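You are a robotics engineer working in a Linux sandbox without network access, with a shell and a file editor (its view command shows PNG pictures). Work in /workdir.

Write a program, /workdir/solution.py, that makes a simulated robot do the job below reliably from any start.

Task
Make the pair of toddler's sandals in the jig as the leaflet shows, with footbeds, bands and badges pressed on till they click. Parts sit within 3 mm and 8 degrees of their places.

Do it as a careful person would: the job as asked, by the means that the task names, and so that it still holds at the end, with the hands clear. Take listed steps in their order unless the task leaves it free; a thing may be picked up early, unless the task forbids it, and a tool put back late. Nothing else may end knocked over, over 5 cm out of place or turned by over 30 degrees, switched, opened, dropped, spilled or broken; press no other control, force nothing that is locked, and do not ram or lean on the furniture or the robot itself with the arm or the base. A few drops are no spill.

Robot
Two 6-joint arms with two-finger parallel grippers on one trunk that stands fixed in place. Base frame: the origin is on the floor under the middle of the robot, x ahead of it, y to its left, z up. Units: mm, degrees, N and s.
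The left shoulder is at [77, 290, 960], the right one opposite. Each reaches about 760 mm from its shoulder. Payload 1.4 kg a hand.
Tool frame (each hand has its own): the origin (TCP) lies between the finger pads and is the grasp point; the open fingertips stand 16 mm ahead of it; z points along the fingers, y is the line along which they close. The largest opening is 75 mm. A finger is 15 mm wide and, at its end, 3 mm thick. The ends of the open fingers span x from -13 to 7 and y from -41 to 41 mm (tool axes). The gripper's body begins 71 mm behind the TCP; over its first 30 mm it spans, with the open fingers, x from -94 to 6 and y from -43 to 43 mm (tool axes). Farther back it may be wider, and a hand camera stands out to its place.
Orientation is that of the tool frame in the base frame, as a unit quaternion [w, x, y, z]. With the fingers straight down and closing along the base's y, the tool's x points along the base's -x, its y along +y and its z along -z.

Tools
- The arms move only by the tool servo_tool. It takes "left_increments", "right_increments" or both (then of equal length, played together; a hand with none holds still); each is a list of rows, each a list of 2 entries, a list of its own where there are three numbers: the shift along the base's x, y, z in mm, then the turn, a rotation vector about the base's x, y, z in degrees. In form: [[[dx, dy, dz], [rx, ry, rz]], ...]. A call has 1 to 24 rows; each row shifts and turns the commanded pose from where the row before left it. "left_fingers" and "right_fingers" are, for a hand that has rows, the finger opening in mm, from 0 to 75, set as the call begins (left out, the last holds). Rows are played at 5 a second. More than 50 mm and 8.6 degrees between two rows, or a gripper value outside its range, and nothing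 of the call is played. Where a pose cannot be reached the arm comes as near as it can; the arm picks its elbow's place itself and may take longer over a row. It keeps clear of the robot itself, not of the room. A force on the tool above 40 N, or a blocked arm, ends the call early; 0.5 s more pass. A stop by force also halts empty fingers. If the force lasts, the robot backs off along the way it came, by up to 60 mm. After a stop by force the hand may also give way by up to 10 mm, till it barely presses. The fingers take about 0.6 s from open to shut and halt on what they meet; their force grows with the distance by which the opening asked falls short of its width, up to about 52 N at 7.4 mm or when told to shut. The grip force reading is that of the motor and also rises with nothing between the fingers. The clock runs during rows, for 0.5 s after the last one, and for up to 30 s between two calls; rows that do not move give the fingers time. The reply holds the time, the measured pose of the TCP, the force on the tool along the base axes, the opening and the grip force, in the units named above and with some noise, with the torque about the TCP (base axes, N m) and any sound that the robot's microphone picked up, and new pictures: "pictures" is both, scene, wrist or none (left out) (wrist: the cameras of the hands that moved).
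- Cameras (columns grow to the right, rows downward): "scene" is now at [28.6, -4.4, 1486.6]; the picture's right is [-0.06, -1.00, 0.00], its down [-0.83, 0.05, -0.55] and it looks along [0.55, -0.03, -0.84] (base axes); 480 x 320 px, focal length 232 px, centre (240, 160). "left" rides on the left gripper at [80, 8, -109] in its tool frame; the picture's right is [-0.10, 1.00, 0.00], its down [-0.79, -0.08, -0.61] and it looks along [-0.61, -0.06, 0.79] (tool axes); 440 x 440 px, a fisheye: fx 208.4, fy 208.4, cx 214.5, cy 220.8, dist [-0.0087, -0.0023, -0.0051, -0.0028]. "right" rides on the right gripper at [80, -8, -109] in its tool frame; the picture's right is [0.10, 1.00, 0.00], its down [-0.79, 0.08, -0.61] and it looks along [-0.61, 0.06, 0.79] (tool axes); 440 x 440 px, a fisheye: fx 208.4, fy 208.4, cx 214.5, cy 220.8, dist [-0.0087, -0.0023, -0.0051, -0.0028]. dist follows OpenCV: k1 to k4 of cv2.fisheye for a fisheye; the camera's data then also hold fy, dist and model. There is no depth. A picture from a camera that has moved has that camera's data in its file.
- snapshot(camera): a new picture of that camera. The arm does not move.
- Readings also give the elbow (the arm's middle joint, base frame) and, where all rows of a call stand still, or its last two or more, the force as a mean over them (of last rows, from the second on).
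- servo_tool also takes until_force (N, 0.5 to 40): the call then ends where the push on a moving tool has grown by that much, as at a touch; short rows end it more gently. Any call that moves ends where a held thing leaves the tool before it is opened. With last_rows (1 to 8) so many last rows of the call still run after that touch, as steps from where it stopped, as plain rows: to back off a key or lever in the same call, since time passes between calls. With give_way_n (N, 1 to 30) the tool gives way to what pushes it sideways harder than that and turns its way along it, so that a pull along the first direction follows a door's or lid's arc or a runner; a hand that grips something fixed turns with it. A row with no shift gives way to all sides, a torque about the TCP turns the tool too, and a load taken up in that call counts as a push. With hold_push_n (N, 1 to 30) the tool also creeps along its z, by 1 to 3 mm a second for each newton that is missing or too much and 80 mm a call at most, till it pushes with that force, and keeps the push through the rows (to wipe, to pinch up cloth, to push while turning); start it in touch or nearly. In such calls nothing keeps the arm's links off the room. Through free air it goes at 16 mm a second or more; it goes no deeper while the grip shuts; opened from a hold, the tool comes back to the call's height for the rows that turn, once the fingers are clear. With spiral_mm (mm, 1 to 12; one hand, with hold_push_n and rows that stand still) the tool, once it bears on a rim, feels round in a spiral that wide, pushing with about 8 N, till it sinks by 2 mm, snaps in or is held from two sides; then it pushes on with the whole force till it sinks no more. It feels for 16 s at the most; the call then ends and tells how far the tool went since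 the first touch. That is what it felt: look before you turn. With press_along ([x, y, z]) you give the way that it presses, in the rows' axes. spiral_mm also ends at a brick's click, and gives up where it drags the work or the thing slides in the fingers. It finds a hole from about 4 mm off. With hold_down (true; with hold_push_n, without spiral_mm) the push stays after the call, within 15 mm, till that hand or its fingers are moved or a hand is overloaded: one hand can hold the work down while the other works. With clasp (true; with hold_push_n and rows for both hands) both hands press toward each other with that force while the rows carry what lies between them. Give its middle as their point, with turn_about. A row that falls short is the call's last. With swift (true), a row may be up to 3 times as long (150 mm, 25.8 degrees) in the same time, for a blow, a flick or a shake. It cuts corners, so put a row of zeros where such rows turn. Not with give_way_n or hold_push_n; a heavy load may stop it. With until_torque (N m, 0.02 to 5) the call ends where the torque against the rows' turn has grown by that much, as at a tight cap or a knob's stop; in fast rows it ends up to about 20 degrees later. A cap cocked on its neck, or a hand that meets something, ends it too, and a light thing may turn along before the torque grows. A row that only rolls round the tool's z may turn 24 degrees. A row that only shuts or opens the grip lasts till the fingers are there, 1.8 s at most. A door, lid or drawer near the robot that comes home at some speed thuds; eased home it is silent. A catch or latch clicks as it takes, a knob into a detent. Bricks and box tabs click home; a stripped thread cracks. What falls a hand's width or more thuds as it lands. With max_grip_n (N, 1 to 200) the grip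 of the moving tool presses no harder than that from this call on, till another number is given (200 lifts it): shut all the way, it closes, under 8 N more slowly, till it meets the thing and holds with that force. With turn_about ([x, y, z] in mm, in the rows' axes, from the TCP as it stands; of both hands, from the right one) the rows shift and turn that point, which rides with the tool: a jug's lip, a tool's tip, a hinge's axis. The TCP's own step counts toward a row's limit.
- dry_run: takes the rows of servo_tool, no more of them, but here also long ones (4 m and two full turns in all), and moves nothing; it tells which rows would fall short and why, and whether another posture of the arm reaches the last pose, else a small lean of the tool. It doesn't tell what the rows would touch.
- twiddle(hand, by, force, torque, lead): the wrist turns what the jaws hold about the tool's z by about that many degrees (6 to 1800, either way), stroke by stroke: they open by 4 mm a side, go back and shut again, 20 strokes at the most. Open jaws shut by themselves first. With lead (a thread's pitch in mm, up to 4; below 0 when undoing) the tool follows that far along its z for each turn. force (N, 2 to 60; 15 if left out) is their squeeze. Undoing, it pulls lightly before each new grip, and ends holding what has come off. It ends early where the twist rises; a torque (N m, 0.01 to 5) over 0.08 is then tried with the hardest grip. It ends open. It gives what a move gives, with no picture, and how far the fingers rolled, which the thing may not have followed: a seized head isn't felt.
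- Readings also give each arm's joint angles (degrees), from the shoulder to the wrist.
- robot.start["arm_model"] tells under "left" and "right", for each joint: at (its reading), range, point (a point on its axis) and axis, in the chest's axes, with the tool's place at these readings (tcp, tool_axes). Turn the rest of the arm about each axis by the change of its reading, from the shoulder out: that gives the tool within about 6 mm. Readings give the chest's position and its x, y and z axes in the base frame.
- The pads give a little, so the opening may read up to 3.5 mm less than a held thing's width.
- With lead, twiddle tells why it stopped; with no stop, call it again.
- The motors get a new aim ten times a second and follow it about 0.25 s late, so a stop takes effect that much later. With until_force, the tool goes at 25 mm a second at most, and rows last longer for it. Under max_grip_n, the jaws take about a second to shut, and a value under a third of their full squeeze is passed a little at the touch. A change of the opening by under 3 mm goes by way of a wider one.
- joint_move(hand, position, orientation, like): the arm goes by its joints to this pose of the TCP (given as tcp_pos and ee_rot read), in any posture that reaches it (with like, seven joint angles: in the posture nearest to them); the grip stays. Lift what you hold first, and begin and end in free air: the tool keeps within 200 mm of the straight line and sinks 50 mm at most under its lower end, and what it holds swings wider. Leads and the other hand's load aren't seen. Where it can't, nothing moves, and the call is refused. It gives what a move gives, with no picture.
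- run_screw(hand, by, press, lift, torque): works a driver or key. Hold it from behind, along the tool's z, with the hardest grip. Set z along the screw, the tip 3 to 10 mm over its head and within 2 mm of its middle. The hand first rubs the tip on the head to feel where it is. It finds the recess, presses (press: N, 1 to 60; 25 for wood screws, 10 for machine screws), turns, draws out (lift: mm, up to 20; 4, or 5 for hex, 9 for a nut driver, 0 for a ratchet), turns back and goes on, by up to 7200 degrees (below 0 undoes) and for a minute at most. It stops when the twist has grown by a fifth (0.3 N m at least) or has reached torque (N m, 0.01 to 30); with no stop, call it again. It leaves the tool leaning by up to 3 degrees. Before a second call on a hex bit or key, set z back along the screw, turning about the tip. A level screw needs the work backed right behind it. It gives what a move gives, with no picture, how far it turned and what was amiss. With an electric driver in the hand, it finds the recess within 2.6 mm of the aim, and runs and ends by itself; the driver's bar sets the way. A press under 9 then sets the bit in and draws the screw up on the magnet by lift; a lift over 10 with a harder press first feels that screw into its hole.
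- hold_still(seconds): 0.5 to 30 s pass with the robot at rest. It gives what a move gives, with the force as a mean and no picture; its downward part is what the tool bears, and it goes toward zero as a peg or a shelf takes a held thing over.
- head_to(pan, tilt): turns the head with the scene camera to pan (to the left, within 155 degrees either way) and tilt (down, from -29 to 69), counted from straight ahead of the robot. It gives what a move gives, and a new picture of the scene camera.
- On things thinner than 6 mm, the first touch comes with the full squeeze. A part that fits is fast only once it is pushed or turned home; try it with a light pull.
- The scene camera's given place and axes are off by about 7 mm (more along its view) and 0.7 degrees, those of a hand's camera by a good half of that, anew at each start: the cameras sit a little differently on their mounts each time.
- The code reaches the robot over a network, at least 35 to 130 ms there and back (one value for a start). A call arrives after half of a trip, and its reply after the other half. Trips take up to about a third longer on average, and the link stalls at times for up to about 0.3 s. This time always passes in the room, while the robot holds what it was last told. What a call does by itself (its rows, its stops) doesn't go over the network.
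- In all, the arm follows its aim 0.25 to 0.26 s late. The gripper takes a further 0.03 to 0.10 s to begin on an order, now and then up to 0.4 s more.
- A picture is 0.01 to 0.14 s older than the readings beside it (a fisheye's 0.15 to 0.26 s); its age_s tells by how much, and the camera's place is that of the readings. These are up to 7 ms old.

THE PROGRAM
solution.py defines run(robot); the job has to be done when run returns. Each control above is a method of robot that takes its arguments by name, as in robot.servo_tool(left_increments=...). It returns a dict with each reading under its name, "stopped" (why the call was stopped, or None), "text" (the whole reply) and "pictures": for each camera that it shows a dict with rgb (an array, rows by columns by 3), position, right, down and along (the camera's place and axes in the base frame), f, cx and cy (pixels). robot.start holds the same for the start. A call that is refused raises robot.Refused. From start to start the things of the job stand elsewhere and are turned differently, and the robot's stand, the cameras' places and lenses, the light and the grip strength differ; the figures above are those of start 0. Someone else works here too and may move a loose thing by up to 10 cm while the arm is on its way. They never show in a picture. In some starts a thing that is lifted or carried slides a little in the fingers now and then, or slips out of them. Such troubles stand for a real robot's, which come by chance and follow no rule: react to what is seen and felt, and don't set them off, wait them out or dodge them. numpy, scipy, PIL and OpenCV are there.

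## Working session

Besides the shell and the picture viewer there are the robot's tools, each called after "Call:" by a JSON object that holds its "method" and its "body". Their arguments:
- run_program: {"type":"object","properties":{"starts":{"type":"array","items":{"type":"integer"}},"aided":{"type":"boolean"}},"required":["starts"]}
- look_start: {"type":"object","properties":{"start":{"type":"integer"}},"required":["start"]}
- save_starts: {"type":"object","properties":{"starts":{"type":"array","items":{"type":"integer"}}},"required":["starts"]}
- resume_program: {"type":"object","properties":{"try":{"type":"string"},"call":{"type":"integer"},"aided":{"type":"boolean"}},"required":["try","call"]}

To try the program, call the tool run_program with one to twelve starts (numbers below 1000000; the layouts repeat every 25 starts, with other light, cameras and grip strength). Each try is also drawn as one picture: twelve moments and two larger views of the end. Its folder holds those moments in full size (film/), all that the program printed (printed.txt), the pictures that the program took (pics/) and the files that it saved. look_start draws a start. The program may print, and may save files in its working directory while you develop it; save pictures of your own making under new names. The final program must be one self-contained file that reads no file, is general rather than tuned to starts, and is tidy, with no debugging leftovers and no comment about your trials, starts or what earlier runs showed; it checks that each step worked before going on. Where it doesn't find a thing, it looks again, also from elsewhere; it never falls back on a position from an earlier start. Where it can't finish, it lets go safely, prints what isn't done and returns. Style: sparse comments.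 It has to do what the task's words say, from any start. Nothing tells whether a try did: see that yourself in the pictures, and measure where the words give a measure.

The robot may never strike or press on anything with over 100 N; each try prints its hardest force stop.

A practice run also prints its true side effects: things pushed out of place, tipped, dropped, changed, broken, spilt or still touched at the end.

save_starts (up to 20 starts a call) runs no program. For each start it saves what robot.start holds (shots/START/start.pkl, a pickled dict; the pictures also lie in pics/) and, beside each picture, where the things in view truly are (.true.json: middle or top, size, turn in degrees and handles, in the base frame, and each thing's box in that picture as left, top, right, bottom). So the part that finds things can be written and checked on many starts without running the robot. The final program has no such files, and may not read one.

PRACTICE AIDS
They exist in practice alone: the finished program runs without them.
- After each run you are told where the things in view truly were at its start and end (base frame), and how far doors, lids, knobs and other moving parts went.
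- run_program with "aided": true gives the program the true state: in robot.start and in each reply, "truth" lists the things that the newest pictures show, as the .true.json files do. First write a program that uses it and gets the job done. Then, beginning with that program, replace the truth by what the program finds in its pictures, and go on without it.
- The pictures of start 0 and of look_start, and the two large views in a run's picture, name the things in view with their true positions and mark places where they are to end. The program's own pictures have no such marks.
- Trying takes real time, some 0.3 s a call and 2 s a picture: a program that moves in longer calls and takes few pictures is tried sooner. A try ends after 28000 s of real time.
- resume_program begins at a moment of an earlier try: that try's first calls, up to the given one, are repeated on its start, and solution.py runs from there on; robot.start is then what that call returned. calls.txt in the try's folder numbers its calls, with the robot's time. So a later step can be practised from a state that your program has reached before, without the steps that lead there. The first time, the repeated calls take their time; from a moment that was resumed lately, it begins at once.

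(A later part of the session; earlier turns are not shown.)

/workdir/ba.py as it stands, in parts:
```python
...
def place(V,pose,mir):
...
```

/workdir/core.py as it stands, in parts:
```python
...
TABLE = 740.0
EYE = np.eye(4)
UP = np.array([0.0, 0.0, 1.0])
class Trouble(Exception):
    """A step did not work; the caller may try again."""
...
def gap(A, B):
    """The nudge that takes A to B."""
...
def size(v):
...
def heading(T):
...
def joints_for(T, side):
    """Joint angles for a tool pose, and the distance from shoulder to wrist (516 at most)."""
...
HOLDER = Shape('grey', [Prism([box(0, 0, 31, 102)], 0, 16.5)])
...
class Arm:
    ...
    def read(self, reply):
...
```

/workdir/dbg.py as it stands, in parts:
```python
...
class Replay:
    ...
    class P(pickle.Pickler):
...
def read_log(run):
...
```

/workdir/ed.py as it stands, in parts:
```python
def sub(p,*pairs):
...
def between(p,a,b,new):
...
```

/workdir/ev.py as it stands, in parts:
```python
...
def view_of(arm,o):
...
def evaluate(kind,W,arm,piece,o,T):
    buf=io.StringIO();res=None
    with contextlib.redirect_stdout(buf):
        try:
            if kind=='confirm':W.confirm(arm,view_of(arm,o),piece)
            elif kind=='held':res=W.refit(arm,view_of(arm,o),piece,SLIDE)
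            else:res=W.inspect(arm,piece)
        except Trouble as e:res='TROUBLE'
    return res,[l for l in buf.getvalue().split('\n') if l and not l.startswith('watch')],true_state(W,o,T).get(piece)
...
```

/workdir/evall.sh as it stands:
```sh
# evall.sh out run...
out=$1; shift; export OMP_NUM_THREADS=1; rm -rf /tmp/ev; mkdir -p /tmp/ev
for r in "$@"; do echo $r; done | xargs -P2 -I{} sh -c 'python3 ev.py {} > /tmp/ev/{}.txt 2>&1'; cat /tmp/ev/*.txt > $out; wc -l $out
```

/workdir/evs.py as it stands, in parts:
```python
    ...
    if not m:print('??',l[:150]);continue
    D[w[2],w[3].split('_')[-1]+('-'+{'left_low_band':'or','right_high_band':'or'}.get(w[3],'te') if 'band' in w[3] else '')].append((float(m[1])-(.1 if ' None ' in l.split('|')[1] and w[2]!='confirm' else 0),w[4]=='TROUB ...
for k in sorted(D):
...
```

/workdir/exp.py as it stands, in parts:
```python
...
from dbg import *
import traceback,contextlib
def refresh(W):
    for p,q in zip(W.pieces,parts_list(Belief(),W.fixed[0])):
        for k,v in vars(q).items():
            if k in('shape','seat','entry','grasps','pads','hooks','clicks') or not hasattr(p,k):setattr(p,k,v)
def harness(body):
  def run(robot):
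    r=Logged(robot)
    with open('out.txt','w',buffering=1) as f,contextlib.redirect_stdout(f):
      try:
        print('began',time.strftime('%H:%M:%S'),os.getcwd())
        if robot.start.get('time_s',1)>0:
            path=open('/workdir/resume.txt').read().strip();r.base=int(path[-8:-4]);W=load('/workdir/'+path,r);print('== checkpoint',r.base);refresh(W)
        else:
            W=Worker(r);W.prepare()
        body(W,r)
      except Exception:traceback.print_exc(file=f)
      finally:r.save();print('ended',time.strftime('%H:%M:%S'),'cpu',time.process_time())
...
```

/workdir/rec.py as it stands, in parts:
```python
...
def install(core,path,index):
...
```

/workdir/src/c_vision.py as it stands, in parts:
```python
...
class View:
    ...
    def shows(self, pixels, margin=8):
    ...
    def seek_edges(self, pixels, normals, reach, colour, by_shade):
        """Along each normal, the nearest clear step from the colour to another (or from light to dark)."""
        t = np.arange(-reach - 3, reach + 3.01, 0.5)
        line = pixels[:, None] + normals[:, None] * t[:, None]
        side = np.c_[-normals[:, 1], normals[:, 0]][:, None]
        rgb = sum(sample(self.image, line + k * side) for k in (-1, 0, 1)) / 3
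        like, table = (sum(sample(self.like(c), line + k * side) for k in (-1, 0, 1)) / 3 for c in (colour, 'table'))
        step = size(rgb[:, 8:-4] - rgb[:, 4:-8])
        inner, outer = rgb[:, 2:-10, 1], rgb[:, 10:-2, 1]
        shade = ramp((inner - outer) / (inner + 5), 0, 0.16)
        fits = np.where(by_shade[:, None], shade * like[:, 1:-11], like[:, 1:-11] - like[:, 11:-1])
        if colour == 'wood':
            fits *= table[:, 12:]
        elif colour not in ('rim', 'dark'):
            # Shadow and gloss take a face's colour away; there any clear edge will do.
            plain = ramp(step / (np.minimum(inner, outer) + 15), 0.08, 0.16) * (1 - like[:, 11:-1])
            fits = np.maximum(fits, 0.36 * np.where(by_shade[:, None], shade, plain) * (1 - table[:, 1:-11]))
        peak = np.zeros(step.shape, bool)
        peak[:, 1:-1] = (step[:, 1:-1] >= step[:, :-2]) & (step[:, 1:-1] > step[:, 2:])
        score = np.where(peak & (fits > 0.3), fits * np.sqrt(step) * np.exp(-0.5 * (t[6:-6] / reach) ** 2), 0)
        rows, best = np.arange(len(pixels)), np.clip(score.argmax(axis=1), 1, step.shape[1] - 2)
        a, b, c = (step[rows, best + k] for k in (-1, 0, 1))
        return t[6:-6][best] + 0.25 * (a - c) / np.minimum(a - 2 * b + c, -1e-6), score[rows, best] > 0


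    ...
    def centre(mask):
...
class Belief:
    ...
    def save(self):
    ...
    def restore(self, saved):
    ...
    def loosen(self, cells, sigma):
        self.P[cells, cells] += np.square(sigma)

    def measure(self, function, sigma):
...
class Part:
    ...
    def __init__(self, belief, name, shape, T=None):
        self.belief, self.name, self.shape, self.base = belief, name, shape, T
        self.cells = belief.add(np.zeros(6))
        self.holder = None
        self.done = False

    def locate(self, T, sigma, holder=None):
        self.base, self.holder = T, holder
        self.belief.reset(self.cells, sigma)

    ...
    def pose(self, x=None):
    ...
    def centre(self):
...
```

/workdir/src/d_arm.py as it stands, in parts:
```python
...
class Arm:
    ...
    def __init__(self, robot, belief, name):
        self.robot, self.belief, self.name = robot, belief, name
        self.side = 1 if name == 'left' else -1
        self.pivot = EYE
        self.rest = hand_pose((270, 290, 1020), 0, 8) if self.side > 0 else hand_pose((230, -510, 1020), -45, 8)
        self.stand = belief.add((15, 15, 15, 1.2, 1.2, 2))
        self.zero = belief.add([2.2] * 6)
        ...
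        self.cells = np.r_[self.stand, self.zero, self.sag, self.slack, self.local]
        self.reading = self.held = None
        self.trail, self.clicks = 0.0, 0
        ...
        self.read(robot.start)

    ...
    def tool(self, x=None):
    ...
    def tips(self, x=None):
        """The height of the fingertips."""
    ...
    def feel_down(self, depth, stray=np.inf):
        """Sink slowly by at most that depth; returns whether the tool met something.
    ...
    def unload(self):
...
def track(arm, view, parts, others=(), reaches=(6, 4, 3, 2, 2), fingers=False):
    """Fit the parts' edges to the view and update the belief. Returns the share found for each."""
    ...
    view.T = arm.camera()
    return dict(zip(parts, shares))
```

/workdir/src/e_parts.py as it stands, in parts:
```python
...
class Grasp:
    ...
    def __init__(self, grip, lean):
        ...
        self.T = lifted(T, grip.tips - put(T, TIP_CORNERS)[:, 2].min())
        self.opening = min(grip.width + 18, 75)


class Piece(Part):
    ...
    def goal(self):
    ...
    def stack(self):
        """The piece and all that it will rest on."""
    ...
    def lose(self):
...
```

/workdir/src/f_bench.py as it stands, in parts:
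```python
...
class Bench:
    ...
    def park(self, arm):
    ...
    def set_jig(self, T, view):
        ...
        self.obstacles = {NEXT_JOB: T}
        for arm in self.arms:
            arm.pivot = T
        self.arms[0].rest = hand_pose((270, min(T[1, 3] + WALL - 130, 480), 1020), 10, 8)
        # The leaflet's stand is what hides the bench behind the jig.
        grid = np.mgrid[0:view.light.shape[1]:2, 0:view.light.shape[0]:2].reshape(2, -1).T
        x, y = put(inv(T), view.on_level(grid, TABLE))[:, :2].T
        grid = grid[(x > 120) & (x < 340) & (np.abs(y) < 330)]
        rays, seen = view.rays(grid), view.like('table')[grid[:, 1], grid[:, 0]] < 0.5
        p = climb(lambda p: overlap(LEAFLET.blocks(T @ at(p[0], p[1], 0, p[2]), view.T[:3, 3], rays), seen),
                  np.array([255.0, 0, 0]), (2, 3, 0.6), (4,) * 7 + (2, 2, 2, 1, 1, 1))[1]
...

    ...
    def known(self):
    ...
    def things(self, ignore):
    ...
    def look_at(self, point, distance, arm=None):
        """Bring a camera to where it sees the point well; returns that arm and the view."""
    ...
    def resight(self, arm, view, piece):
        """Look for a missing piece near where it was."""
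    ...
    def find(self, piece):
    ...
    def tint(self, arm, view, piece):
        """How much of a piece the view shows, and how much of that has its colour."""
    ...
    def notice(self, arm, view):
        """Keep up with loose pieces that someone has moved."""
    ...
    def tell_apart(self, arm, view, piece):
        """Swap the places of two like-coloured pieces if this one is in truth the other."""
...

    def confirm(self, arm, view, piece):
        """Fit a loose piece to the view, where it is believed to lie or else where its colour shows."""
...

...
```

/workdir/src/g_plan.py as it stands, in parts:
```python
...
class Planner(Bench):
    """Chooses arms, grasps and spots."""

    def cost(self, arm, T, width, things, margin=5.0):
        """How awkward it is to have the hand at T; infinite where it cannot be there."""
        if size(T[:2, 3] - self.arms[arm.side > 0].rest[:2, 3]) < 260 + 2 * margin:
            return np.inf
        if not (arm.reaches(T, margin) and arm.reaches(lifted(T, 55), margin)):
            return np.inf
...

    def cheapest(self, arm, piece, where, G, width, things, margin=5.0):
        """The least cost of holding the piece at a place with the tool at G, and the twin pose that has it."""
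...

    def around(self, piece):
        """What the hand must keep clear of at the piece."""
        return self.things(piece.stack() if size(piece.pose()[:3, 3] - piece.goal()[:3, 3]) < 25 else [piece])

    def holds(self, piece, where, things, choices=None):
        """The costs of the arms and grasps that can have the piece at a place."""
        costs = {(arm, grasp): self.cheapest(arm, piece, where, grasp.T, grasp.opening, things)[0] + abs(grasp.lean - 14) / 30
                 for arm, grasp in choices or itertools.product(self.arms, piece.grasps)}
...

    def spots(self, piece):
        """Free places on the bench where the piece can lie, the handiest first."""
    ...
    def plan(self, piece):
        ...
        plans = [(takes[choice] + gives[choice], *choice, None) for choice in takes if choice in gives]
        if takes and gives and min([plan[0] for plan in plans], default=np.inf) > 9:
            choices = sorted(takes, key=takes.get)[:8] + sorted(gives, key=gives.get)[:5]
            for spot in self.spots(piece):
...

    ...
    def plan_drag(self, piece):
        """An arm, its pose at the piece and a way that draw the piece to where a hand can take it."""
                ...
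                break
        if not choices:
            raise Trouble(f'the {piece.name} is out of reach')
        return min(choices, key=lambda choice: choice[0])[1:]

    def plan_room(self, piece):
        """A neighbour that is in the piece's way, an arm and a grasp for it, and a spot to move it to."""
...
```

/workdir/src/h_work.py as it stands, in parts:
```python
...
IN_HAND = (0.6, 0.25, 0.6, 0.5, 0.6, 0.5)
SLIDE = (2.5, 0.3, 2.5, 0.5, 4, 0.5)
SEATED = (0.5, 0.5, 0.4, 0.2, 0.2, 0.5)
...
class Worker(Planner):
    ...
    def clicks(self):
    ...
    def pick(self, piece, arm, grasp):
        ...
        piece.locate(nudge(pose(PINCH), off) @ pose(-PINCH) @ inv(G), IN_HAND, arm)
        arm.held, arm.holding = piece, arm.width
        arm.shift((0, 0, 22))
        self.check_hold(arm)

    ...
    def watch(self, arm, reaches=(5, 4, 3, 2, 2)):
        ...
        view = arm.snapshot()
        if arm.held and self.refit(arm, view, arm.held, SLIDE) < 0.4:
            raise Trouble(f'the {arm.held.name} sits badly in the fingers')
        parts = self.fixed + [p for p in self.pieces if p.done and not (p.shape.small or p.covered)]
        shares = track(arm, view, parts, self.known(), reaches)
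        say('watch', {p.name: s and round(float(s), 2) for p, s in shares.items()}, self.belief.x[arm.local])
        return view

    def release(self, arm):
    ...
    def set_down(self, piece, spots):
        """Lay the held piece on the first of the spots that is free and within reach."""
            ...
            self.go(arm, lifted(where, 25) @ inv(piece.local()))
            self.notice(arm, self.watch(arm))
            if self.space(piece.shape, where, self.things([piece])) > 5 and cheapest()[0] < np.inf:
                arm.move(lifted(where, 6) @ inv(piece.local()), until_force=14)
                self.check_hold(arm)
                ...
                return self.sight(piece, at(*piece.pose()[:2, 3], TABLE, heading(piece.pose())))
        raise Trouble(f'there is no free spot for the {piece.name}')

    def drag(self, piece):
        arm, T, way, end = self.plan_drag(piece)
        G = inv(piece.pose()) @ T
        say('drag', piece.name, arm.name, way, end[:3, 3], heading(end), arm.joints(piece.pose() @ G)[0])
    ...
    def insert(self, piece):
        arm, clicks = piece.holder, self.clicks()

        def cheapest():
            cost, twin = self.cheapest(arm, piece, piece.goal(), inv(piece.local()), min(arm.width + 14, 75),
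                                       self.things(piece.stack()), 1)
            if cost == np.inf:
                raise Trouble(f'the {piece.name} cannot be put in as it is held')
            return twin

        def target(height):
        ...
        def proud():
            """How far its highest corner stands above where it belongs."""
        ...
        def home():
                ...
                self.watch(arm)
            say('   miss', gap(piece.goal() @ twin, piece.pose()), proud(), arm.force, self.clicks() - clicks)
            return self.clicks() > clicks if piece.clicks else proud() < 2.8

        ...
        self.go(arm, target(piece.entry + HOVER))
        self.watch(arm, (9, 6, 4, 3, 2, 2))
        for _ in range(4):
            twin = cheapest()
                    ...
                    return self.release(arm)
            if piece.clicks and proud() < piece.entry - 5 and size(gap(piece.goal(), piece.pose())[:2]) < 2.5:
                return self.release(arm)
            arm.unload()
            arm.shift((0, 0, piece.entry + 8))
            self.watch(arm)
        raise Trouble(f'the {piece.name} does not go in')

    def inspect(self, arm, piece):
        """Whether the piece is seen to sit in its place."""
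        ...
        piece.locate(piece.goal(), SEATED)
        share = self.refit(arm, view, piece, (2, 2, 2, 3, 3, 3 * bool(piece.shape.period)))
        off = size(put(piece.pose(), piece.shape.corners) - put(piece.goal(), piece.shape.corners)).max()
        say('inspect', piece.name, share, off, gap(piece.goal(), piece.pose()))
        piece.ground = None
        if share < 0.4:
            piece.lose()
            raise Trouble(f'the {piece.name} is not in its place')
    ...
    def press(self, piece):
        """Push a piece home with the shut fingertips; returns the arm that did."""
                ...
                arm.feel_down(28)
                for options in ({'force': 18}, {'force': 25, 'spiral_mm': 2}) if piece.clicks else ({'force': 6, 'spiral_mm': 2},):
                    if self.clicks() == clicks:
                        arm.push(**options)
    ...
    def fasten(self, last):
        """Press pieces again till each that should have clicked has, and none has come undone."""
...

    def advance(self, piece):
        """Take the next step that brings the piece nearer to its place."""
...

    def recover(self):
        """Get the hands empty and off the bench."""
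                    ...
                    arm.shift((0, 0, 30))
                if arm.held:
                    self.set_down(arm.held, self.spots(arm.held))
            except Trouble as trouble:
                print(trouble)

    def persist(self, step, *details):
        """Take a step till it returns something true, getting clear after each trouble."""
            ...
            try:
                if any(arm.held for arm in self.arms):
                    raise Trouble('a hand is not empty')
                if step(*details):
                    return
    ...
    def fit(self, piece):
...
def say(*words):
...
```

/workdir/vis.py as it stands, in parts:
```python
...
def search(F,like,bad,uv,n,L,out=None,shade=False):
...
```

```bash
cd /workdir; grep -E "resight" ev_new.txt | cut -c1-290; echo; grep -E "inspect left_light|inspect right_light" ev_new.txt | cut -c1-230 | awk '$9<0.8 || 1' | head -20; python3 - <<'EOF'
import re,numpy as np,collections
for f in('ev_old.txt','ev_new.txt'):
    D=collections.defaultdict(list);T=[]
    for l in open(f):
        m=re.search(r'err \[([^\]]+)\] yaw (\S+) tilt (\d+)/(\d+)',l);w=l.split()
        if m:
            e=np.array(m[1].split(),float);k=w[3].split('_')[-1];e[2]+=3*(k=='sole')
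            D[w[2],k].append([np.hypot(*e[:2]),abs(e[2]),abs(float(m[2])),abs(int(m[3])-int(m[4]))])
        m=re.search(r'tint ([\d.]+)',l)
        if m:T.append((float(m[1]),w[0],w[1],w[3]))
    print(f)
    for k in sorted(D):a=np.array(D[k]);print(k,len(a),'med',np.median(a,0).round(1),'max',a.max(0).round(1))
print(sorted(T)[:16])
EOF
```

```text
024_130 129 confirm left_light_module None | confirm  0 [375.66 409.29 747.7 ] tint 0.0 ; resight  [((0.95), (2.68), ([423.37, 377.18, 739.7 ]))] ; confirm  0.83 [421.9  377.24 747.7 ] tint 0.88623655 | err [-1.5  1.2  0.3] yaw 5 tilt 0/0 z 748
024_134 607 confirm right_high_band None | confirm  0.45 [ 273.16 -440.44  768.98] tint 0.7406626 ; resight  [((0.66), (2.54), ([ 272.98, -442.8 ,  740.  ]))] ; confirm  0.97 [ 271.74 -442.07  768.93] tint 0.72609 | err [ 0.1 -4.8  0.5] yaw 0 tilt 0/0 z 769
024_135 50 confirm left_sole None | confirm  0.07 [453.85 194.18 748.99] tint 0.46637335 ; resight  [((0.97), (1.62), ([515.83, 216.23, 740.  ]))] ; confirm  0.99 [517.15 217.85 748.95] tint 0.8494598 | err [-1.1  2.  -2.5] yaw 0 tilt 0/0 z 752
024_139 251 confirm right_heel_cushion None | confirm  0 [ 354.89 -415.14  748.  ] tint 0.0 ; resight  [((0.95), (4.71), ([ 322.04, -368.54,  740.  ]))] ; confirm  0.98 [ 322.26 -368.6   748.  ] tint 1.0 | err [ 0.2 -1.8  0.6] yaw 0 tilt 0/0 z 748
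024_141 128 confirm left_squeaker None | confirm  0 [309.48  36.95 748.  ] tint 0.0 ; resight  [((0.88), (0.96), ([345.34,  32.94, 740.  ]))] ; confirm  0.99 [345.11  33.73 748.  ] tint 0.99659836 | err [-0.4 -0.2  0.6] yaw -0 tilt 0/0 z 748
024_144 76 confirm right_sole None | confirm  0.04 [ 535.33 -241.33  748.98] tint 0.43453538 ; resight  [((0.99), (4.24), ([ 477.61, -263.79,  740.  ]))] ; confirm  1.0 [ 471.58 -264.    748.96] tint 0.77381 | err [ 0.8 -1.5 -2.4] yaw 0 tilt 0/0 z 752

024_125 122 inspect left_light_module True | refit  0.97 None [ 0.27 -0.1   0.42  0.05 -0.05  0.14] ; inspect  0.97 0.58 [ 0.31 -0.12  0.46  0.06 -0.06  0.14] | err [ 0.6 -0.1 -0. ] yaw -1 tilt 0/0 z 771
024_125 136 inspect left_light_module True | refit  0.49 None [-0.08  0.11  0.   -0.   -0.    0.01] ; inspect  0.49 0.19 [-0.13  0.13  0.   -0.   -0.    0.01] | err [  9.   -4.5 -11.7] yaw -4 tilt 0/36 z 782
024_130 153 inspect left_light_module True | refit  0.9 None [ 0.09  0.38  0.06 -0.03 -0.01 -0.08] ; inspect  0.9 0.43 [ 0.09  0.39  0.06 -0.03 -0.01 -0.07] | err [-0.5  0.5 -0.3] yaw -1 tilt 0/0 z 771
024_130 218 inspect right_light_module True | refit  0.97 None [ 0.29  0.06  0.24 -0.02 -0.01 -0.09] ; inspect  0.97 0.43 [ 0.33  0.07  0.25 -0.02 -0.02 -0.09] | err [ 0.1 -0.8 -0.5] yaw 0 tilt 0/0 z 771
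024_132 133 inspect left_light_module True | refit  0.68 None [-0.44 -0.38  0.22  0.   -0.01 -0.22] ; inspect  0.68 0.74 [-0.48 -0.4   0.24  0.   -0.01 -0.23] | err [-0.1  0.1 -0.5] yaw -0 tilt 0/0 z 771
024_134 325 inspect left_light_module True | refit  1.0 None [ 0.49 -0.26  0.25 -0.01  0.01  0.18] ; inspect  1.0 0.68 [ 0.51 -0.25  0.25 -0.01  0.01  0.18] | err [-0.3  0.  -0.5] yaw 0 tilt 0/0 z 771
024_134 393 inspect right_light_module True | refit  0.9 (0, 0) [-0.66  0.31 -0.1   0.19  0.04  1.37] ; inspect  0.9 1.16 [-0.66  0.31 -0.1   0.19  0.04  1.37] | err [-0.1 -0.7 -0.8] yaw 2 tilt 0/0 z 771
024_135 193 inspect left_light_module True | refit  0.93 None [ 0.01  0.26  0.01 -0.02  0.   -0.14] ; inspect  0.93 0.3 [ 0.01  0.27  0.01 -0.02  0.   -0.14] | err [-0.2 -0.1 -0.5] yaw -1 tilt 0/0 z 771
024_135 276 inspect right_light_module True | refit  0.94 None [ 0.19 -0.2   0.1   0.01  0.01  0.12] ; inspect  0.94 0.35 [ 0.21 -0.21  0.11  0.01  0.01  0.12] | err [ 0.1 -1.  -0.7] yaw 0 tilt 0/0 z 771
024_139 159 inspect left_light_module True | refit  0.88 None [-0.46 -0.31 -0.23  0.03 -0.   -0.08] ; inspect  0.88 0.66 [-0.49 -0.32 -0.24  0.03  0.   -0.08] | err [ 0.1  0.  -0.6] yaw -0 tilt 0/0 z 771
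024_139 228 inspect right_light_module True | refit  0.89 None [-0.08  0.1  -0.02  0.   -0.    0.08] ; inspect  0.89 0.16 [-0.08  0.1  -0.03  0.   -0.    0.08] | err [-0.1 -0.8 -0.8] yaw 1 tilt 0/0 z 771
024_141 126 inspect left_light_module True | refit  1.04 None [ 0.12 -0.35  0.48 -0.04  0.01 -0.27] ; inspect  1.04 0.65 [ 0.12 -0.35  0.49 -0.05  0.01 -0.27] | err [-0.3  0.  -0.3] yaw 0 tilt 0/0 z 771
024_141 192 inspect right_light_module True | refit  0.88 None [ 0.35 -0.55 -0.31  0.    0.02 -0.02] ; inspect  0.88 0.78 [ 0.39 -0.58 -0.32  0.    0.02 -0.03] | err [-0.1 -0.7 -1.4] yaw -0 tilt 0/0 z 771
024_144 120 inspect left_light_module True | refit  1.03 None [ 0.06 -0.04  0.05 -0.03 -0.    0.13] ; inspect  1.03 0.12 [ 0.06 -0.04  0.05 -0.03 -0.    0.13] | err [-1.   0.1 -0.6] yaw -1 tilt 0/0 z 771
024_144 186 inspect right_light_module True | refit  1.0 None [-0.2  -0.13 -0.09  0.02 -0.    0.11] ; inspect  1.0 0.31 [-0.22 -0.14 -0.1   0.02  0.    0.11] | err [-0.2 -0.3 -1. ] yaw 0 tilt 0/0 z 771
024_146 137 inspect left_light_module True | refit  1.05 None [ 0.13 -0.12  0.1  -0.01  0.01 -0.17] ; inspect  1.05 0.27 [ 0.14 -0.13  0.11 -0.    0.   -0.17] | err [-0.2 -0.  -0.4] yaw -1 tilt 0/0 z 771
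024_146 204 inspect right_light_module True | refit  1.03 None [ 0.24 -0.25  0.16  0.    0.   -0.02] ; inspect  1.03 0.4 [ 0.26 -0.25  0.16  0.    0.   -0.02] | err [-0.  -0.2 -0.7] yaw 0 tilt 0/0 z 771
024_149 190 inspect left_light_module True | refit  1.0 None [ 0.09 -0.26  0.14  0.06 -0.03 -0.08] ; inspect  1.0 0.4 [ 0.13 -0.29  0.16  0.07 -0.03 -0.09] | err [-0.3  0.5 -0.2] yaw -0 tilt 0/0 z 771
024_149 202 inspect left_light_module False | refit  0.58 (7, 0) [ 0.12 -3.85  6.7   0.02 -0.01 -0.34] ; inspect  0.58 7.78 [ 0.12 -3.86  6.7   0.02 -0.01 -0.34] | err [14.6 -5.9 -0.7] yaw 4 tilt 0/0 z 778
ev_old.txt
('confirm', 'badge') 24 med [0.7 0.1 1.  0. ] max [1.7 0.1 5.  0. ]
('confirm', 'band') 52 med [1.9 0.5 0.  0. ] max [5.8 0.6 1.  0. ]
('confirm', 'cushion') 29 med [2.3 0.6 0.  0. ] max [5.9 0.6 0.  0. ]
('confirm', 'footbed') 32 med [1.9 0.6 0.  0. ] max [4.1 0.6 1.  0. ]
('confirm', 'module') 40 med [1.3 0.3 0.  0. ] max [6.4 0.7 4.  0. ]
('confirm', 'sole') 71 med [1.4 0.5 0.  0. ] max [3.8 0.6 1.  0. ]
('confirm', 'squeaker') 30 med [1.4 0.6 0.  0. ] max [3.8 0.6 0.  0. ]
('held', 'badge') 19 med [1.1 0.5 0.  0. ] max [2.4 1.5 1.  3. ]
('held', 'band') 51 med [1.3 1.5 0.  1. ] max [ 5.   4.6  2.  10. ]
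('held', 'cushion') 28 med [0.8 0.3 0.  0. ] max [2.4 1.1 0.  1. ]
('held', 'footbed') 29 med [1.  0.6 0.  0. ] max [2.2 1.5 1.  1. ]
('held', 'module') 39 med [1.  0.5 0.  0. ] max [5.  6.8 2.  3. ]
('held', 'sole') 75 med [1.  0.7 0.  0. ] max [8.8 4.6 2.  4. ]
('held', 'squeaker') 29 med [0.9 0.5 0.  0. ] max [2.1 1.8 0.  1. ]
('inspect', 'badge') 9 med [0.9 0.3 0.  0. ] max [1.6 0.6 1.  0. ]
('inspect', 'band') 20 med [0.6 1.  0.  0. ] max [2.4 2.6 1.  2. ]
('inspect', 'cushion') 14 med [0.7 0.3 0.  0. ] max [1.3 0.8 0.  0. ]
('inspect', 'footbed') 14 med [0.6 0.7 0.  0. ] max [1.3 0.8 1.  0. ]
('inspect', 'module') 16 med [0.7 0.6 0.  0. ] max [2.1 4.9 4.  0. ]
('inspect', 'sole') 20 med [0.7 0.2 0.  0. ] max [1.3 0.5 1.  0. ]
('inspect', 'squeaker') 14 med [0.9 0.4 0.  0. ] max [1.5 0.7 0.  0. ]
ev_new.txt
('confirm', 'badge') 24 med [0.7 0.1 1.  0. ] max [1.8 0.1 5.  0. ]
('confirm', 'band') 53 med [1.9 0.5 0.  0. ] max [5.8 0.6 1.  0. ]
('confirm', 'cushion') 29 med [2.3 0.6 0.  0. ] max [5.9 0.6 0.  0. ]
('confirm', 'footbed') 32 med [1.9 0.6 0.  0. ] max [4.1 0.6 1.  0. ]
('confirm', 'module') 43 med [1.3 0.3 0.  0. ] max [4.6 0.7 5.  0. ]
('confirm', 'sole') 80 med [1.5 0.5 0.  0. ] max [3.8 0.6 1.  0. ]
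('confirm', 'squeaker') 31 med [1.3 0.6 0.  0. ] max [3.8 0.6 0.  0. ]
('held', 'badge') 19 med [1.2 0.5 0.  0. ] max [2.4 1.7 1.  3. ]
('held', 'band') 51 med [1.3 1.3 0.  0. ] max [5.  2.8 1.  1. ]
('held', 'cushion') 28 med [0.8 0.3 0.  0. ] max [2.4 1.1 0.  1. ]
('held', 'footbed') 29 med [1.  0.6 0.  0. ] max [2.2 1.5 1.  1. ]
('held', 'module') 39 med [0.9 0.5 0.  0. ] max [5.1 6.9 2.  3. ]
('held', 'sole') 75 med [1.  0.7 0.  0. ] max [9.1 2.4 3.  1. ]
('held', 'squeaker') 29 med [0.9 0.5 0.  0. ] max [2.1 1.8 0.  1. ]
('inspect', 'badge') 9 med [0.9 0.3 0.  0. ] max [1.5 0.5 1.  0. ]
('inspect', 'band') 20 med [0.6 1.  0.  0. ] max [1.3 1.4 1.  0. ]
('inspect', 'cushion') 14 med [0.7 0.3 0.  0. ] max [1.3 0.8 0.  0. ]
('inspect', 'footbed') 14 med [0.6 0.7 0.  0. ] max [1.3 0.8 1.  0. ]
('inspect', 'module') 19 med [0.6 0.6 0.  0. ] max [15.7 11.7  4.  36. ]
('inspect', 'sole') 20 med [0.7 0.2 0.  0. ] max [1.3 0.6 1.  0. ]
('inspect', 'squeaker') 14 med [0.9 0.4 0.  0. ] max [1.5 0.7 0.  0. ]
[(0.0, '024_130', '129', 'left_light_module'), (0.0, '024_139', '251', 'right_heel_cushion'), (0.0, '024_141', '128', 'left_squeaker'), (0.34655252, '024_126', '69', 'left_sole'), (0.39427125, '024_136', '68', 'left_sole'), (0.40147465, '024_136', '75', 'left_sole'), (0.4118999, '024_134', '211', 'left_light_module'), (0.41942728, '024_126', '74', 'left_sole'), (0.42162222, '024_126', '79', 'left_sole'), (0.42248812, '024_126', '67', 'left_sole'), (0.42662227, '024_134', '202', 'left_light_module'), (0.43453538, '024_144', '76', 'right_sole'), (0.4397275, '024_134', '220', 'left_light_module'), (0.46637335, '024_135', '50', 'left_sole'), (0.4908521, '024_136', '73', 'left_sole'), (0.49242193, '024_136', '66', 'left_sole')]
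```

```bash
cd /workdir; cat > t40.py <<'EOF'
from dbg import *
for run in open('r24.txt').read().split():
    L,base=read_log(run);best={}
    for i,(n,k,o) in enumerate(L):
        for a,s in(('left',1),('right',-1)):
            if a+'_ee_rot' not in o:continue
            w,x,y,z=o[a+'_ee_rot'];T=pose(o[a+'_tcp_pos'],np.degrees(Rotation.from_quat([x,y,z,w]).as_rotvec()));q=joints_for(T,s)[0]
            if q[3]>best.get(a,(-99,))[0]:best[a]=(round(q[3],1),i,q.round(0))
    print(run,best)
EOF
OMP_NUM_THREADS=1 python3 t40.py; cat plantest.py; grep -n -E "stopped|met some|blocked" runs/024_start134/out.txt | head
```

```text
024_125 {'left': (np.float64(81.6), 0, array([42., 12., 86., 82., 90., 41.])), 'right': (np.float64(79.6), 0, array([25.,  6., 95., 80., 90., 25.]))}
024_126 {'left': (np.float64(79.0), 31, array([ 13.,  49.,  50.,  79., 103.,  43.])), 'right': (np.float64(78.4), 1, array([50., 29., 72., 78., 90., 50.]))}
024_130 {'left': (np.float64(81.5), 127, array([-23.,  -2.,  97.,  82.,  91., -18.])), 'right': (np.float64(80.4), 186, array([-52.,   6.,  89.,  80.,  89.,  -5.]))}
024_132 {'left': (np.float64(78.8), 35, array([28., 55., 35., 79., 90.,  0.])), 'right': (np.float64(83.0), 0, array([ 9.,  5., 92., 83., 90.,  9.]))}
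024_134 {'left': (np.float64(85.9), 0, array([39.,  8., 86., 86., 90., 39.])), 'right': (np.float64(81.9), 0, array([27., 10., 88., 82., 90., 27.]))}
024_135 {'left': (np.float64(78.2), 2, array([  2., -11., 104.,  78.,  90.,   3.])), 'right': (np.float64(79.7), 395, array([-50.,   5.,  90.,  80.,  91.,  -8.]))}
024_136 {'left': (np.float64(78.3), 1, array([  2., -10., 104.,  78.,  90.,   2.])), 'right': (np.float64(78.2), 165, array([-50.,   4.,  90.,  78.,  91.,  -6.]))}
024_139 {'left': (np.float64(78.6), 1, array([  2., -10., 103.,  79.,  90.,   2.])), 'right': (np.float64(77.6), 4, array([-51.,   3.,  91.,  78.,  89.,  -6.]))}
024_141 {'left': (np.float64(79.8), 309, array([ -4., -10., 103.,  80.,  90.,   6.])), 'right': (np.float64(78.1), 10, array([ 37.,  49.,  60.,  78., 115.,  87.]))}
024_144 {'left': (np.float64(78.1), 275, array([-16., -10., 103.,  78.,  88.,  -8.])), 'right': (np.float64(78.0), 344, array([-53.,   2.,  92.,  78.,  86., -10.]))}
024_146 {'left': (np.float64(83.0), 49, array([-33.,   8.,  87.,  83.,  86., -20.])), 'right': (np.float64(80.9), 0, array([44., 17., 82., 81., 90., 44.]))}
024_149 {'left': (np.float64(79.4), 153, array([-13., -10., 103.,  79.,  91.,  -5.])), 'right': (np.float64(82.9), 0, array([27.,  9., 88., 83., 90., 27.]))}
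import sys; sys.path.insert(0,'/workdir')
from dbg import *
from tab import things
def world(s):
    st=pickle.load(open(f'/workdir/shots/{s}/start.pkl','rb'));W=Worker(Fake(st));T=things(s)
    b=[t['centre'] for t in T if 'star' in t['name']][0];J=at(b[0]+176,b[1]+30.6,740)
    v=st['pictures']['scene'];rgb=v['rgb']+1.0
    W.set_jig(J,View(v,np.median(rgb/rgb.sum(axis=2,keepdims=True),axis=(0,1))))
    x,y,a={3:(287,-21,0),6:(283,-128,-2),12:(264,18,1),15:(287,46,-1),17:(260,-27,3),20:(234,98,0),21:(266,40,-3),22:(271,21,1),0:(265,-27,3),16:(242,0,-3)}.get(s,(280,0,0));W.leaflet=J@at(x,y,0,a)
    W.obstacles[HOLDER]=J@at(-176,0,0);used=set()
    for p in W.pieces:
        key=p.name.split()[-1]
        C=[t for t in T if key in t['name'] and (key!='band' or p.shape.colour in t['name'] and p.name.split()[1] in t['name']) and (key not in('sole','footbed') or p.name.split()[0] in t['name']) and (key!='badge' or p.name.split()[1] in t['name']) and id(t) not in used]
        if key=='module':C=[t for t in C if 'light' in t['name']]
        if not C:continue
        t=max(C,key=lambda t:p.side*t['centre'][1]);used.add(id(t))
        W.sight(p,at(*t['centre'][:2],740+p.shape.floor,t['yaw']+90)@pose(-p.shape.middle*(1,1,0)))
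    return W
if __name__=='__main__':
  for s in map(int,sys.argv[1:]):
    W=world(s);t0=time.time();out=[];worst=0
    for p in W.pieces:
        if p.base is not None:
          seq=[]
          for k in range(7):
            t=time.time()
            try:
              plan=W.plan(p)
              room=not plan and W.plan_room(p)
              if room:seq.append(f'room[{room[0].name}]');W.sight(room[0],room[3])
              elif not plan:
                arm,G,way,end=W.plan_drag(p);G=inv(p.pose())@G;seq.append(f'drag{arm.name[0]}({size(way):.0f},lean{np.degrees(np.arccos(-G[2,2])):.0f})');W.sight(p,end)
              elif plan[2] is not None:seq.append(f'stage{plan[0].name[0]}{plan[1].lean}/{plan[1].width:.0f}({plan[2][0,3]:.0f},{plan[2][1,3]:.0f},{heading(plan[2]):.0f})');W.sight(p,plan[2])
              else:
                if seq or plan[1].lean>40:seq.append(f'{plan[0].name[0]}{plan[1].lean}')
                break
            except Trouble as e:seq.append('FAIL');break
            finally:worst=max(worst,time.time()-t)
          if seq:out.append(p.name+': '+' '.join(seq))
        p.locate(p.goal(),SEATED);p.done=True
    print(s,f'{time.time()-t0:.0f}s worst {worst:.0f}s',' | '.join(out),flush=True)
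23:   # 60 stopped in row 8 (left hand): the held thing left the tool
24:the left arm was stopped on its way: stopped in row 8 (left hand): the held thing left the tool; the commanded pose is now the measured one
37:   # 77 stopped in row 9 (left hand): force
38:   # 78 stopped in row 4 (left hand): force
85:   # 150 stopped in row 10 (right hand): force
86:   # 151 stopped in row 4 (right hand): force
93:   # 164 stopped in row 3 (right hand): force
98:   # 170 stopped in row 7 (right hand): force
99:   # 171 stopped in row 3 (right hand): force
109:   # 190 stopped in row 9 (right hand): force
```

```bash
cd /workdir; cat > /tmp/e2.py <<'EOF'
import sys;sys.path.insert(0,'/workdir')
from ed import *
sub('c_vision.py',
"np.where(by_shade[:, None], shade, plain) * (1 - table[:, 1:-11]))",
"np.where(by_shade[:, None], shade, plain) * (1 - table[:, 1:-11] * table[:, 11:-1]))",
"""        self.holder = None
        self.done = False

    def locate(self, T, sigma, holder=None):
        self.base, self.holder = T, holder
""","""        self.holder = self.share = None
        self.done = False

    def locate(self, T, sigma, holder=None):
        self.base, self.holder, self.share = T, holder, None
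""",
"""        self.P[cells, cells] += np.square(sigma)
""","""        \"\"\"Add noise: a sigma for each cell, or rows that are ways in which the cells move together.\"\"\"
        ways = np.diag(sigma) if np.ndim(sigma) == 1 else sigma
        self.P[np.ix_(cells, cells)] += ways.T @ ways
""")
sub('d_arm.py',
"""    \"\"\"Fit the parts' edges to the view and update the belief. Returns the share found for each.\"\"\"""",
"""    \"\"\"Fit the parts' edges to the view, update the belief and note the share found of each part.\"\"\"""",
"""    return dict(zip(parts, shares))
""","""    for part, share in zip(parts, shares):
        part.share = share
""")
between('f_bench.py',"    def confirm(self","","""    def fitted(self, arm, view, piece):
        \"\"\"The share of the piece's edges that the last fit found; none where its colour is missing.\"\"\"
        return (piece.share or 0.0) * (self.tint(arm, view, piece)[1] > 0.15)

    def confirm(self, arm, view, piece):
        \"\"\"Fit a loose piece to the view, where it is believed to lie or else where its colour shows.\"\"\"
        for least in (0.6 if piece.shape.small else 0.72, 0.5):
            saved = self.belief.save()
            parts = [piece] + self.fixed[:int(size(piece.centre()[:2] - self.jig[:2, 3]) < 260)]
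            track(arm, view, parts, self.known() + self.fixed, (9, 6, 4, 3, 2, 2))
            say('confirm', piece.name, piece.share or 0, piece.centre(), 'tint', self.tint(arm, view, piece)[1])
            if self.fitted(arm, view, piece) > least:
                return
            self.belief.restore(saved)
            piece.lose()
            if least > 0.5:
                self.resight(arm, view, piece)
            if piece.base is None:
                raise Trouble(f'the {piece.name} is not where it was')

    def refit(self, arm, view, piece, sigma):
        \"\"\"Fit a piece that may have slid up or down and shifted by about sigma.\"\"\"
        others = [p for p in self.known() if p.done or not piece.holder]
        saved, back = self.belief.save(), (arm.tool() if piece.holder else EYE)[:3, :3].T
        up, right = np.r_[back @ UP, 0, 0, 0], np.r_[0, 0, 0, back @ view.T[:3, 0]]
        # A piece that stays put in the hand looks the same each time, so only its first picture counts.
        seen = piece.share is not None
        track(arm, view, [piece], others, (3, 2, 2))
        share = self.fitted(arm, view, piece)
        best = share + 0.1, share, saved if seen else self.belief.save(), None
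        for shift, pitch in itertools.product((0, -3.5, 3.5, -7, 7), (0,) if piece.shape.small else (0, -9, 9)):
            if best[0] > 0.9 + 0.1 * (shift == pitch == 0):
                break
            self.belief.restore(saved)
            # The outline of a small piece tells next to nothing of its distance and its tilt.
            noise = np.minimum(sigma, (0.7, 0.7, 0.7, 0.5, 0.5, 9)) if piece.shape.small else sigma
            self.belief.loosen(piece.cells, np.vstack([np.diag(noise), 2.5 * up]))
            self.belief.x[piece.cells] += up * shift + right * pitch
            track(arm, view, [piece], others, (7, 4, 3, 2))
            share = self.fitted(arm, view, piece)
            best = max(best, (share, share, self.belief.save(), (shift, pitch)), key=lambda fit: fit[0])
        piece.share = best[1]
        self.belief.restore(best[2])
        say('refit', piece.name, best[1], best[3], self.belief.x[piece.cells])

    def examine(self, piece):
        arm, view = self.look_at(piece.centre(), 190)
        if not piece.shape.small:
            self.tell_apart(arm, view, piece)
        self.confirm(arm, view, piece)
        self.notice(arm, view)


""")
sub('g_plan.py',
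"""    \"\"\"Chooses arms, grasps and spots.\"\"\"

    def cost(self, arm, T, width, things, margin=5.0):
        \"\"\"How awkward it is to have the hand at T; infinite where it cannot be there.\"\"\"
""","""    \"\"\"Chooses arms, grasps and spots.\"\"\"
    margin = 5.0

    def cost(self, arm, T, width, things, margin=None):
        \"\"\"How awkward it is to have the hand at T; infinite where it cannot be there.\"\"\"
        margin = margin or self.margin
""",
"def cheapest(self, arm, piece, where, G, width, things, margin=5.0):","def cheapest(self, arm, piece, where, G, width, things, margin=None):",
"""        return self.things(piece.stack() if size(piece.pose()[:3, 3] - piece.goal()[:3, 3]) < 25 else [piece])
""","""        things = self.things(piece.stack() if size(piece.pose()[:3, 3] - piece.goal()[:3, 3]) < 25 else [piece])
        return [thing for thing in things if thing[0] is not HOLDER or not piece.shape.floor]
""",
"grasp.T, grasp.opening, things)[0] + abs(grasp.lean - 14) / 30","grasp.T, grasp.opening, things)[0] + grasp.cost",
"""        if takes and gives and min([plan[0] for plan in plans], default=np.inf) > 9:
""","""        # A badge cannot stand on the bench.
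        if takes and gives and min([plan[0] for plan in plans], default=np.inf) > 9 and not piece.shape.floor:
""",
"""        if not choices:
            raise Trouble(f'the {piece.name} is out of reach')
        return min(choices, key=lambda choice: choice[0])[1:]
""","""        return min(choices, key=lambda choice: choice[0], default=[None])[1:]
""")
sub('e_parts.py',"        self.opening = min(grip.width + 18, 75)\n","        self.opening = min(grip.width + 18, 75)\n        self.cost = abs(lean - 14) / 30 + max(-lean, 0) / 12\n")
sub('h_work.py',
"""        arm.held, arm.holding = piece, arm.width
""","""        arm.held, arm.holding, arm.grasp = piece, arm.width, piece.base
""",
"""        if arm.held and self.refit(arm, view, arm.held, SLIDE) < 0.4:
            raise Trouble(f'the {arm.held.name} sits badly in the fingers')
""","""        if arm.held:
            self.refit(arm, view, arm.held, SLIDE)
""",
"""        shares = track(arm, view, parts, self.known(), reaches)
        say('watch', {p.name: s and round(float(s), 2) for p, s in shares.items()}, self.belief.x[arm.local])
""","""        track(arm, view, parts, self.known(), reaches)
        say('watch', {p.name: p.share and round(float(p.share), 2) for p in parts}, self.belief.x[arm.local])
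""",
"""        raise Trouble(f'there is no free spot for the {piece.name}')

    def drag(self, piece):
        arm, T, way, end = self.plan_drag(piece)
""","""        piece.locate(arm.grasp, IN_HAND, arm)
        raise Trouble(f'there is no free spot for the {piece.name}')

    def drag(self, piece, arm, T, way, end):
""",
"""        arm, clicks = piece.holder, self.clicks()

        def cheapest():
""","""        arm, clicks = piece.holder, self.clicks()

        def watch(*reaches):
            self.watch(arm, *reaches)
            if piece.share < 0.45:
                raise Trouble(f'the {piece.name} sits badly in the fingers')

        def cheapest():
""",
"""                self.watch(arm)
            say('   miss'""","""                watch()
            say('   miss'""",
"""        self.watch(arm, (9, 6, 4, 3, 2, 2))
""","""        watch((9, 6, 4, 3, 2, 2))
""",
"""            self.watch(arm)
            centre()
""","""            watch()
            shown = piece.support.share or 0
            centre()
""",
"""            if piece.clicks and proud() < piece.entry - 5 and size(gap(piece.goal(), piece.pose())[:2]) < 2.5:
                return self.release(arm)
            arm.unload()
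            arm.shift((0, 0, piece.entry + 8))
            self.watch(arm)
""","""            if proud() < max(piece.entry - 5, piece.entry / 2) and size(gap(piece.goal(), piece.pose())[:2]) < 2.5:
                return self.release(arm)
            arm.unload()
            arm.shift((0, 0, piece.entry + 8))
            watch()
            if shown > 0.6 and (piece.support.share or 0) < 0.3:
                # It sticks in its support and has lifted that along.
                say('STUCK')
                arm.feel_down(piece.entry + 26)
                return self.release(arm)
""",
"""        share = self.refit(arm, view, piece, (2, 2, 2, 3, 3, 3 * bool(piece.shape.period)))
""","""        self.refit(arm, view, piece, (2, 2, 2, 3, 3, 3 * bool(piece.shape.period)))
""",
"say('inspect', piece.name, share, off,","say('inspect', piece.name, piece.share, off,",
"        if share < 0.4:\n","        if piece.share < 0.5:\n",
"""                for options in ({'force': 18}, {'force': 25, 'spiral_mm': 2}) if piece.clicks else ({'force': 6, 'spiral_mm': 2},):
""","""                for options in ({'force': 18}, {'force': 25, 'spiral_mm': 2}) if piece.clicks else ({'force': 6, 'spiral_mm': 2},):
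""")
between('h_work.py',"    def advance(self","    def recover(self","""    def fetch(self, piece):
        \"\"\"Take the piece up, or make it easier to take.\"\"\"
        if piece.base is None:
            self.find(piece)
        for self.margin in (5, 2.5, 1.2):
            plan = self.plan(piece)
            if not plan and self.margin == 5:
                self.examine(piece)
                plan = self.plan(piece)
            plan = (piece, *plan) if plan else self.plan_room(piece)
            if plan:
                piece, arm, grasp, spot = plan
                say('plan', piece.name, arm.name, grasp.lean, grasp.width, self.margin, spot is not None and (spot[:3, 3], heading(spot)))
                self.pick(piece, arm, grasp)
                return spot is None or self.set_down(piece, [spot])
            stroke = self.plan_drag(piece)
            if stroke:
                return self.drag(piece, *stroke)
        raise Trouble(f'the {piece.name} is out of reach')

    def advance(self, piece):
        \"\"\"Take the next step that brings the piece nearer to its place.\"\"\"
        for arm in self.arms:
            if arm.held and not (arm.held is piece and piece.shape.floor):
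                self.set_down(arm.held, self.spots(arm.held))
        if not piece.holder and not self.fetch(piece):
            return
        self.insert(piece)
        if piece.clicks:
            piece.locate(piece.goal(), SEATED)
            fast = self.fasten(piece)
            self.inspect(self.busy, piece)
        else:
            fast = self.inspect(self.busy, piece)
            if not fast and not piece.shape.small:
                self.press(piece)
                fast = self.inspect(self.busy, piece)
        piece.done = fast
        if fast and piece.shape.colour == 'blue':
            piece.support.covered = True

""")
sub('h_work.py',
"""        \"\"\"Get the hands empty and off the bench.\"\"\"""","""        \"\"\"Get the hands off the work.\"\"\"""",
"""                if arm.held:
                    self.set_down(arm.held, self.spots(arm.held))
            except Trouble as trouble:
                print(trouble)

    def persist""","""            except Trouble as trouble:
                print(trouble)

    def persist""",
"""                if any(arm.held for arm in self.arms):
                    raise Trouble('a hand is not empty')
""","",
"""        for arm in self.arms:
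            try:
                if arm.held:
                    arm.feel_down(arm.tips() - TABLE)
                    self.release(arm)
                self.park(arm)
            except Trouble as trouble:
                print(trouble)
""","""        for arm in sorted(self.arms, key=lambda arm: arm is not self.busy):
            for step in (lambda: arm.held and self.set_down(arm.held, self.spots(arm.held)),
                         lambda: arm.held and arm.feel_down(arm.tips() - TABLE + 20),
                         lambda: arm.held and self.release(arm), lambda: self.park(arm)):
                try:
                    step()
                except Trouble as trouble:
                    print(trouble)
""")
sub('d_arm.py',"self.reading = self.held = None","self.reading = self.held = self.holding = self.grasp = None")
EOF
python3 /tmp/e2.py && python3 build.py
python3 - <<'EOF'
import re
s=open('/workdir/ev.py').read()
s=s.replace("elif kind=='held':res=W.refit(arm,view_of(arm,o),piece,SLIDE)","elif kind=='held':piece.share=None;W.refit(arm,view_of(arm,o),piece,SLIDE);res=piece.share")
open('/workdir/ev.py','w').write(s)
s=open('/workdir/evs.py').read()
s=s.replace("-(.1 if ' None ' in l.split('|')[1] and w[2]!='confirm' else 0)","")
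open('/workdir/evs.py','w').write(s)
s=open('/workdir/exp.py').read()
s=s.replace("import traceback,contextlib","import traceback,contextlib,rec")
s=s.replace("        if robot.start.get(","        rec.install(core,'cases.pk',lambda:r.n+r.base)\n        if robot.start.get(")
s=s.replace("def refresh(W):\n","def refresh(W):\n    for p in W.fixed:p.share=None\n")
open('/workdir/exp.py','w').write(s)
s=open('/workdir/plantest.py').read()
s=s.replace("""              plan=W.plan(p)
              room=not plan and W.plan_room(p)
""","""              for W.margin in(5,2.5,1.2):
                plan=W.plan(p)
                room=not plan and W.plan_room(p)
                stroke=not(plan or room) and W.plan_drag(p)
                if plan or room or stroke:break
              else:raise Trouble()
              if W.margin<5:seq.append(f'M{W.margin}')
""").replace("=W.plan_drag(p);G","=stroke;G")
open('/workdir/plantest.py','w').write(s)
EOF
cat > everr.py <<'EOF'
import re,numpy as np,collections,sys
for f in sys.argv[1:]:
    D=collections.defaultdict(list)
    for l in open(f):
        m=re.search(r'err \[([^\]]+)\] yaw (\S+) tilt (\d+)/(\d+)',l);w=l.split()
        if m:
            e=np.array(m[1].split(),float);k=w[3].split('_')[-1];e[2]+=3*(k=='sole')
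            D[w[2],k].append([np.hypot(*e[:2]),abs(e[2]),abs(float(m[2])),abs(int(m[3])-int(m[4]))])
    for k in sorted(D):a=np.array(D[k]);print(k,len(a),'med',np.median(a,0).round(1),'max',a.max(0).round(1))
EOF
bash evall.sh ev_new.txt $(cat r24.txt) && python3 evs.py ev_new.txt; grep -E "TROUBLE|False" ev_new.txt | cut -c1-250;  python3 everr.py ev_new.txt | grep -v confirm
```

```text
672 ev_new.txt
('confirm', 'badge') 24 share pct 0/5/25/50 [0.64 0.68 0.83 0.88] trouble 0 false 0
('confirm', 'band-or') 29 share pct 0/5/25/50 [0.36 0.84 0.91 0.93] trouble 1 false 0
('confirm', 'band-te') 24 share pct 0/5/25/50 [0.77 0.79 0.91 0.92] trouble 0 false 0
('confirm', 'cushion') 29 share pct 0/5/25/50 [0.   0.93 0.96 0.97] trouble 0 false 0
('confirm', 'footbed') 32 share pct 0/5/25/50 [0.93 0.97 0.99 1.  ] trouble 0 false 0
('confirm', 'module') 43 share pct 0/5/25/50 [0.   0.82 0.89 0.92] trouble 0 false 0
('confirm', 'sole') 80 share pct 0/5/25/50 [0.04 0.91 0.98 1.  ] trouble 0 false 0
('confirm', 'squeaker') 31 share pct 0/5/25/50 [0.   0.9  0.94 0.98] trouble 0 false 0
('held', 'badge') 19 share pct 0/5/25/50 [0.74 0.76 0.82 0.85] trouble 0 false 0
('held', 'band-or') 27 share pct 0/5/25/50 [0.78 0.82 0.86 0.88] trouble 0 false 0
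('held', 'band-te') 24 share pct 0/5/25/50 [0.79 0.83 0.86 0.9 ] trouble 0 false 0
('held', 'cushion') 28 share pct 0/5/25/50 [0.88 0.91 0.93 0.96] trouble 0 false 0
('held', 'footbed') 29 share pct 0/5/25/50 [0.82 0.86 0.9  0.94] trouble 0 false 0
('held', 'module') 39 share pct 0/5/25/50 [0.68 0.81 0.9  0.94] trouble 0 false 0
('held', 'sole') 75 share pct 0/5/25/50 [0.65 0.71 0.86 0.94] trouble 0 false 0
('held', 'squeaker') 29 share pct 0/5/25/50 [0.92 0.94 0.98 0.99] trouble 0 false 0
('inspect', 'badge') 9 share pct 0/5/25/50 [0.84 0.86 0.9  0.93] trouble 0 false 0
('inspect', 'band-or') 10 share pct 0/5/25/50 [0.85 0.87 0.93 0.95] trouble 0 false 0
('inspect', 'band-te') 10 share pct 0/5/25/50 [0.9  0.9  0.92 0.94] trouble 0 false 0
('inspect', 'cushion') 14 share pct 0/5/25/50 [0.88 0.88 0.9  0.92] trouble 0 false 0
('inspect', 'footbed') 14 share pct 0/5/25/50 [0.94 0.95 0.95 0.98] trouble 0 false 0
('inspect', 'module') 19 share pct 0/5/25/50 [0.19 0.37 0.78 0.84] trouble 2 false 0
('inspect', 'sole') 20 share pct 0/5/25/50 [0.77 0.8  0.98 0.99] trouble 0 false 0
('inspect', 'squeaker') 14 share pct 0/5/25/50 [0.78 0.81 0.9  0.91] trouble 0 false 0
024_125 136 inspect left_light_module TROUBLE | refit  0.39 None [-0.08  0.11  0.   -0.   -0.    0.01] ; inspect  0.39 0.19 [-0.13  0.13  0.   -0.   -0.    0.01] | None
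024_134 607 confirm right_high_band TROUBLE | confirm  0.36 [ 273.61 -438.69  769.02] tint 0.73923796 ; resight  [((0.65), (2.62), ([ 274.62, -437.69,  740.  ]))] | None
024_149 202 inspect left_light_module TROUBLE | refit  0.19 None [-0.03 -0.22  0.19  0.01 -0.01 -0.03] ; inspect  0.19 0.33 [-0.04 -0.24  0.2   0.01 -0.01 -0.04] | None
('held', 'badge') 19 med [1.2 0.5 0.  0. ] max [2.4 1.7 1.  3. ]
('held', 'band') 51 med [1.3 1.3 0.  0. ] max [5.  2.8 1.  1. ]
('held', 'cushion') 28 med [0.9 0.3 0.  0. ] max [2.4 1.7 0.  1. ]
('held', 'footbed') 29 med [1.  0.6 0.  0. ] max [2.2 1.5 1.  1. ]
('held', 'module') 39 med [0.9 0.5 0.  0. ] max [5.1 6.9 2.  3. ]
('held', 'sole') 75 med [1.  0.7 0.  0. ] max [9.3 2.4 3.  1. ]
('held', 'squeaker') 29 med [0.9 0.5 0.  0. ] max [2.1 1.8 0.  1. ]
('inspect', 'badge') 9 med [0.9 0.3 0.  0. ] max [1.5 0.5 1.  0. ]
('inspect', 'band') 20 med [0.6 1.  0.  0. ] max [1.3 1.4 1.  0. ]
('inspect', 'cushion') 14 med [0.7 0.3 0.  0. ] max [1.3 0.8 0.  0. ]
('inspect', 'footbed') 14 med [0.6 0.7 0.  0. ] max [1.3 0.8 1.  0. ]
('inspect', 'module') 17 med [0.6 0.6 0.  0. ] max [1.  1.4 1.  0. ]
('inspect', 'sole') 20 med [0.7 0.2 0.  0. ] max [1.3 0.6 1.  0. ]
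('inspect', 'squeaker') 14 med [0.9 0.4 0.  0. ] max [1.5 0.7 0.  0. ]
```

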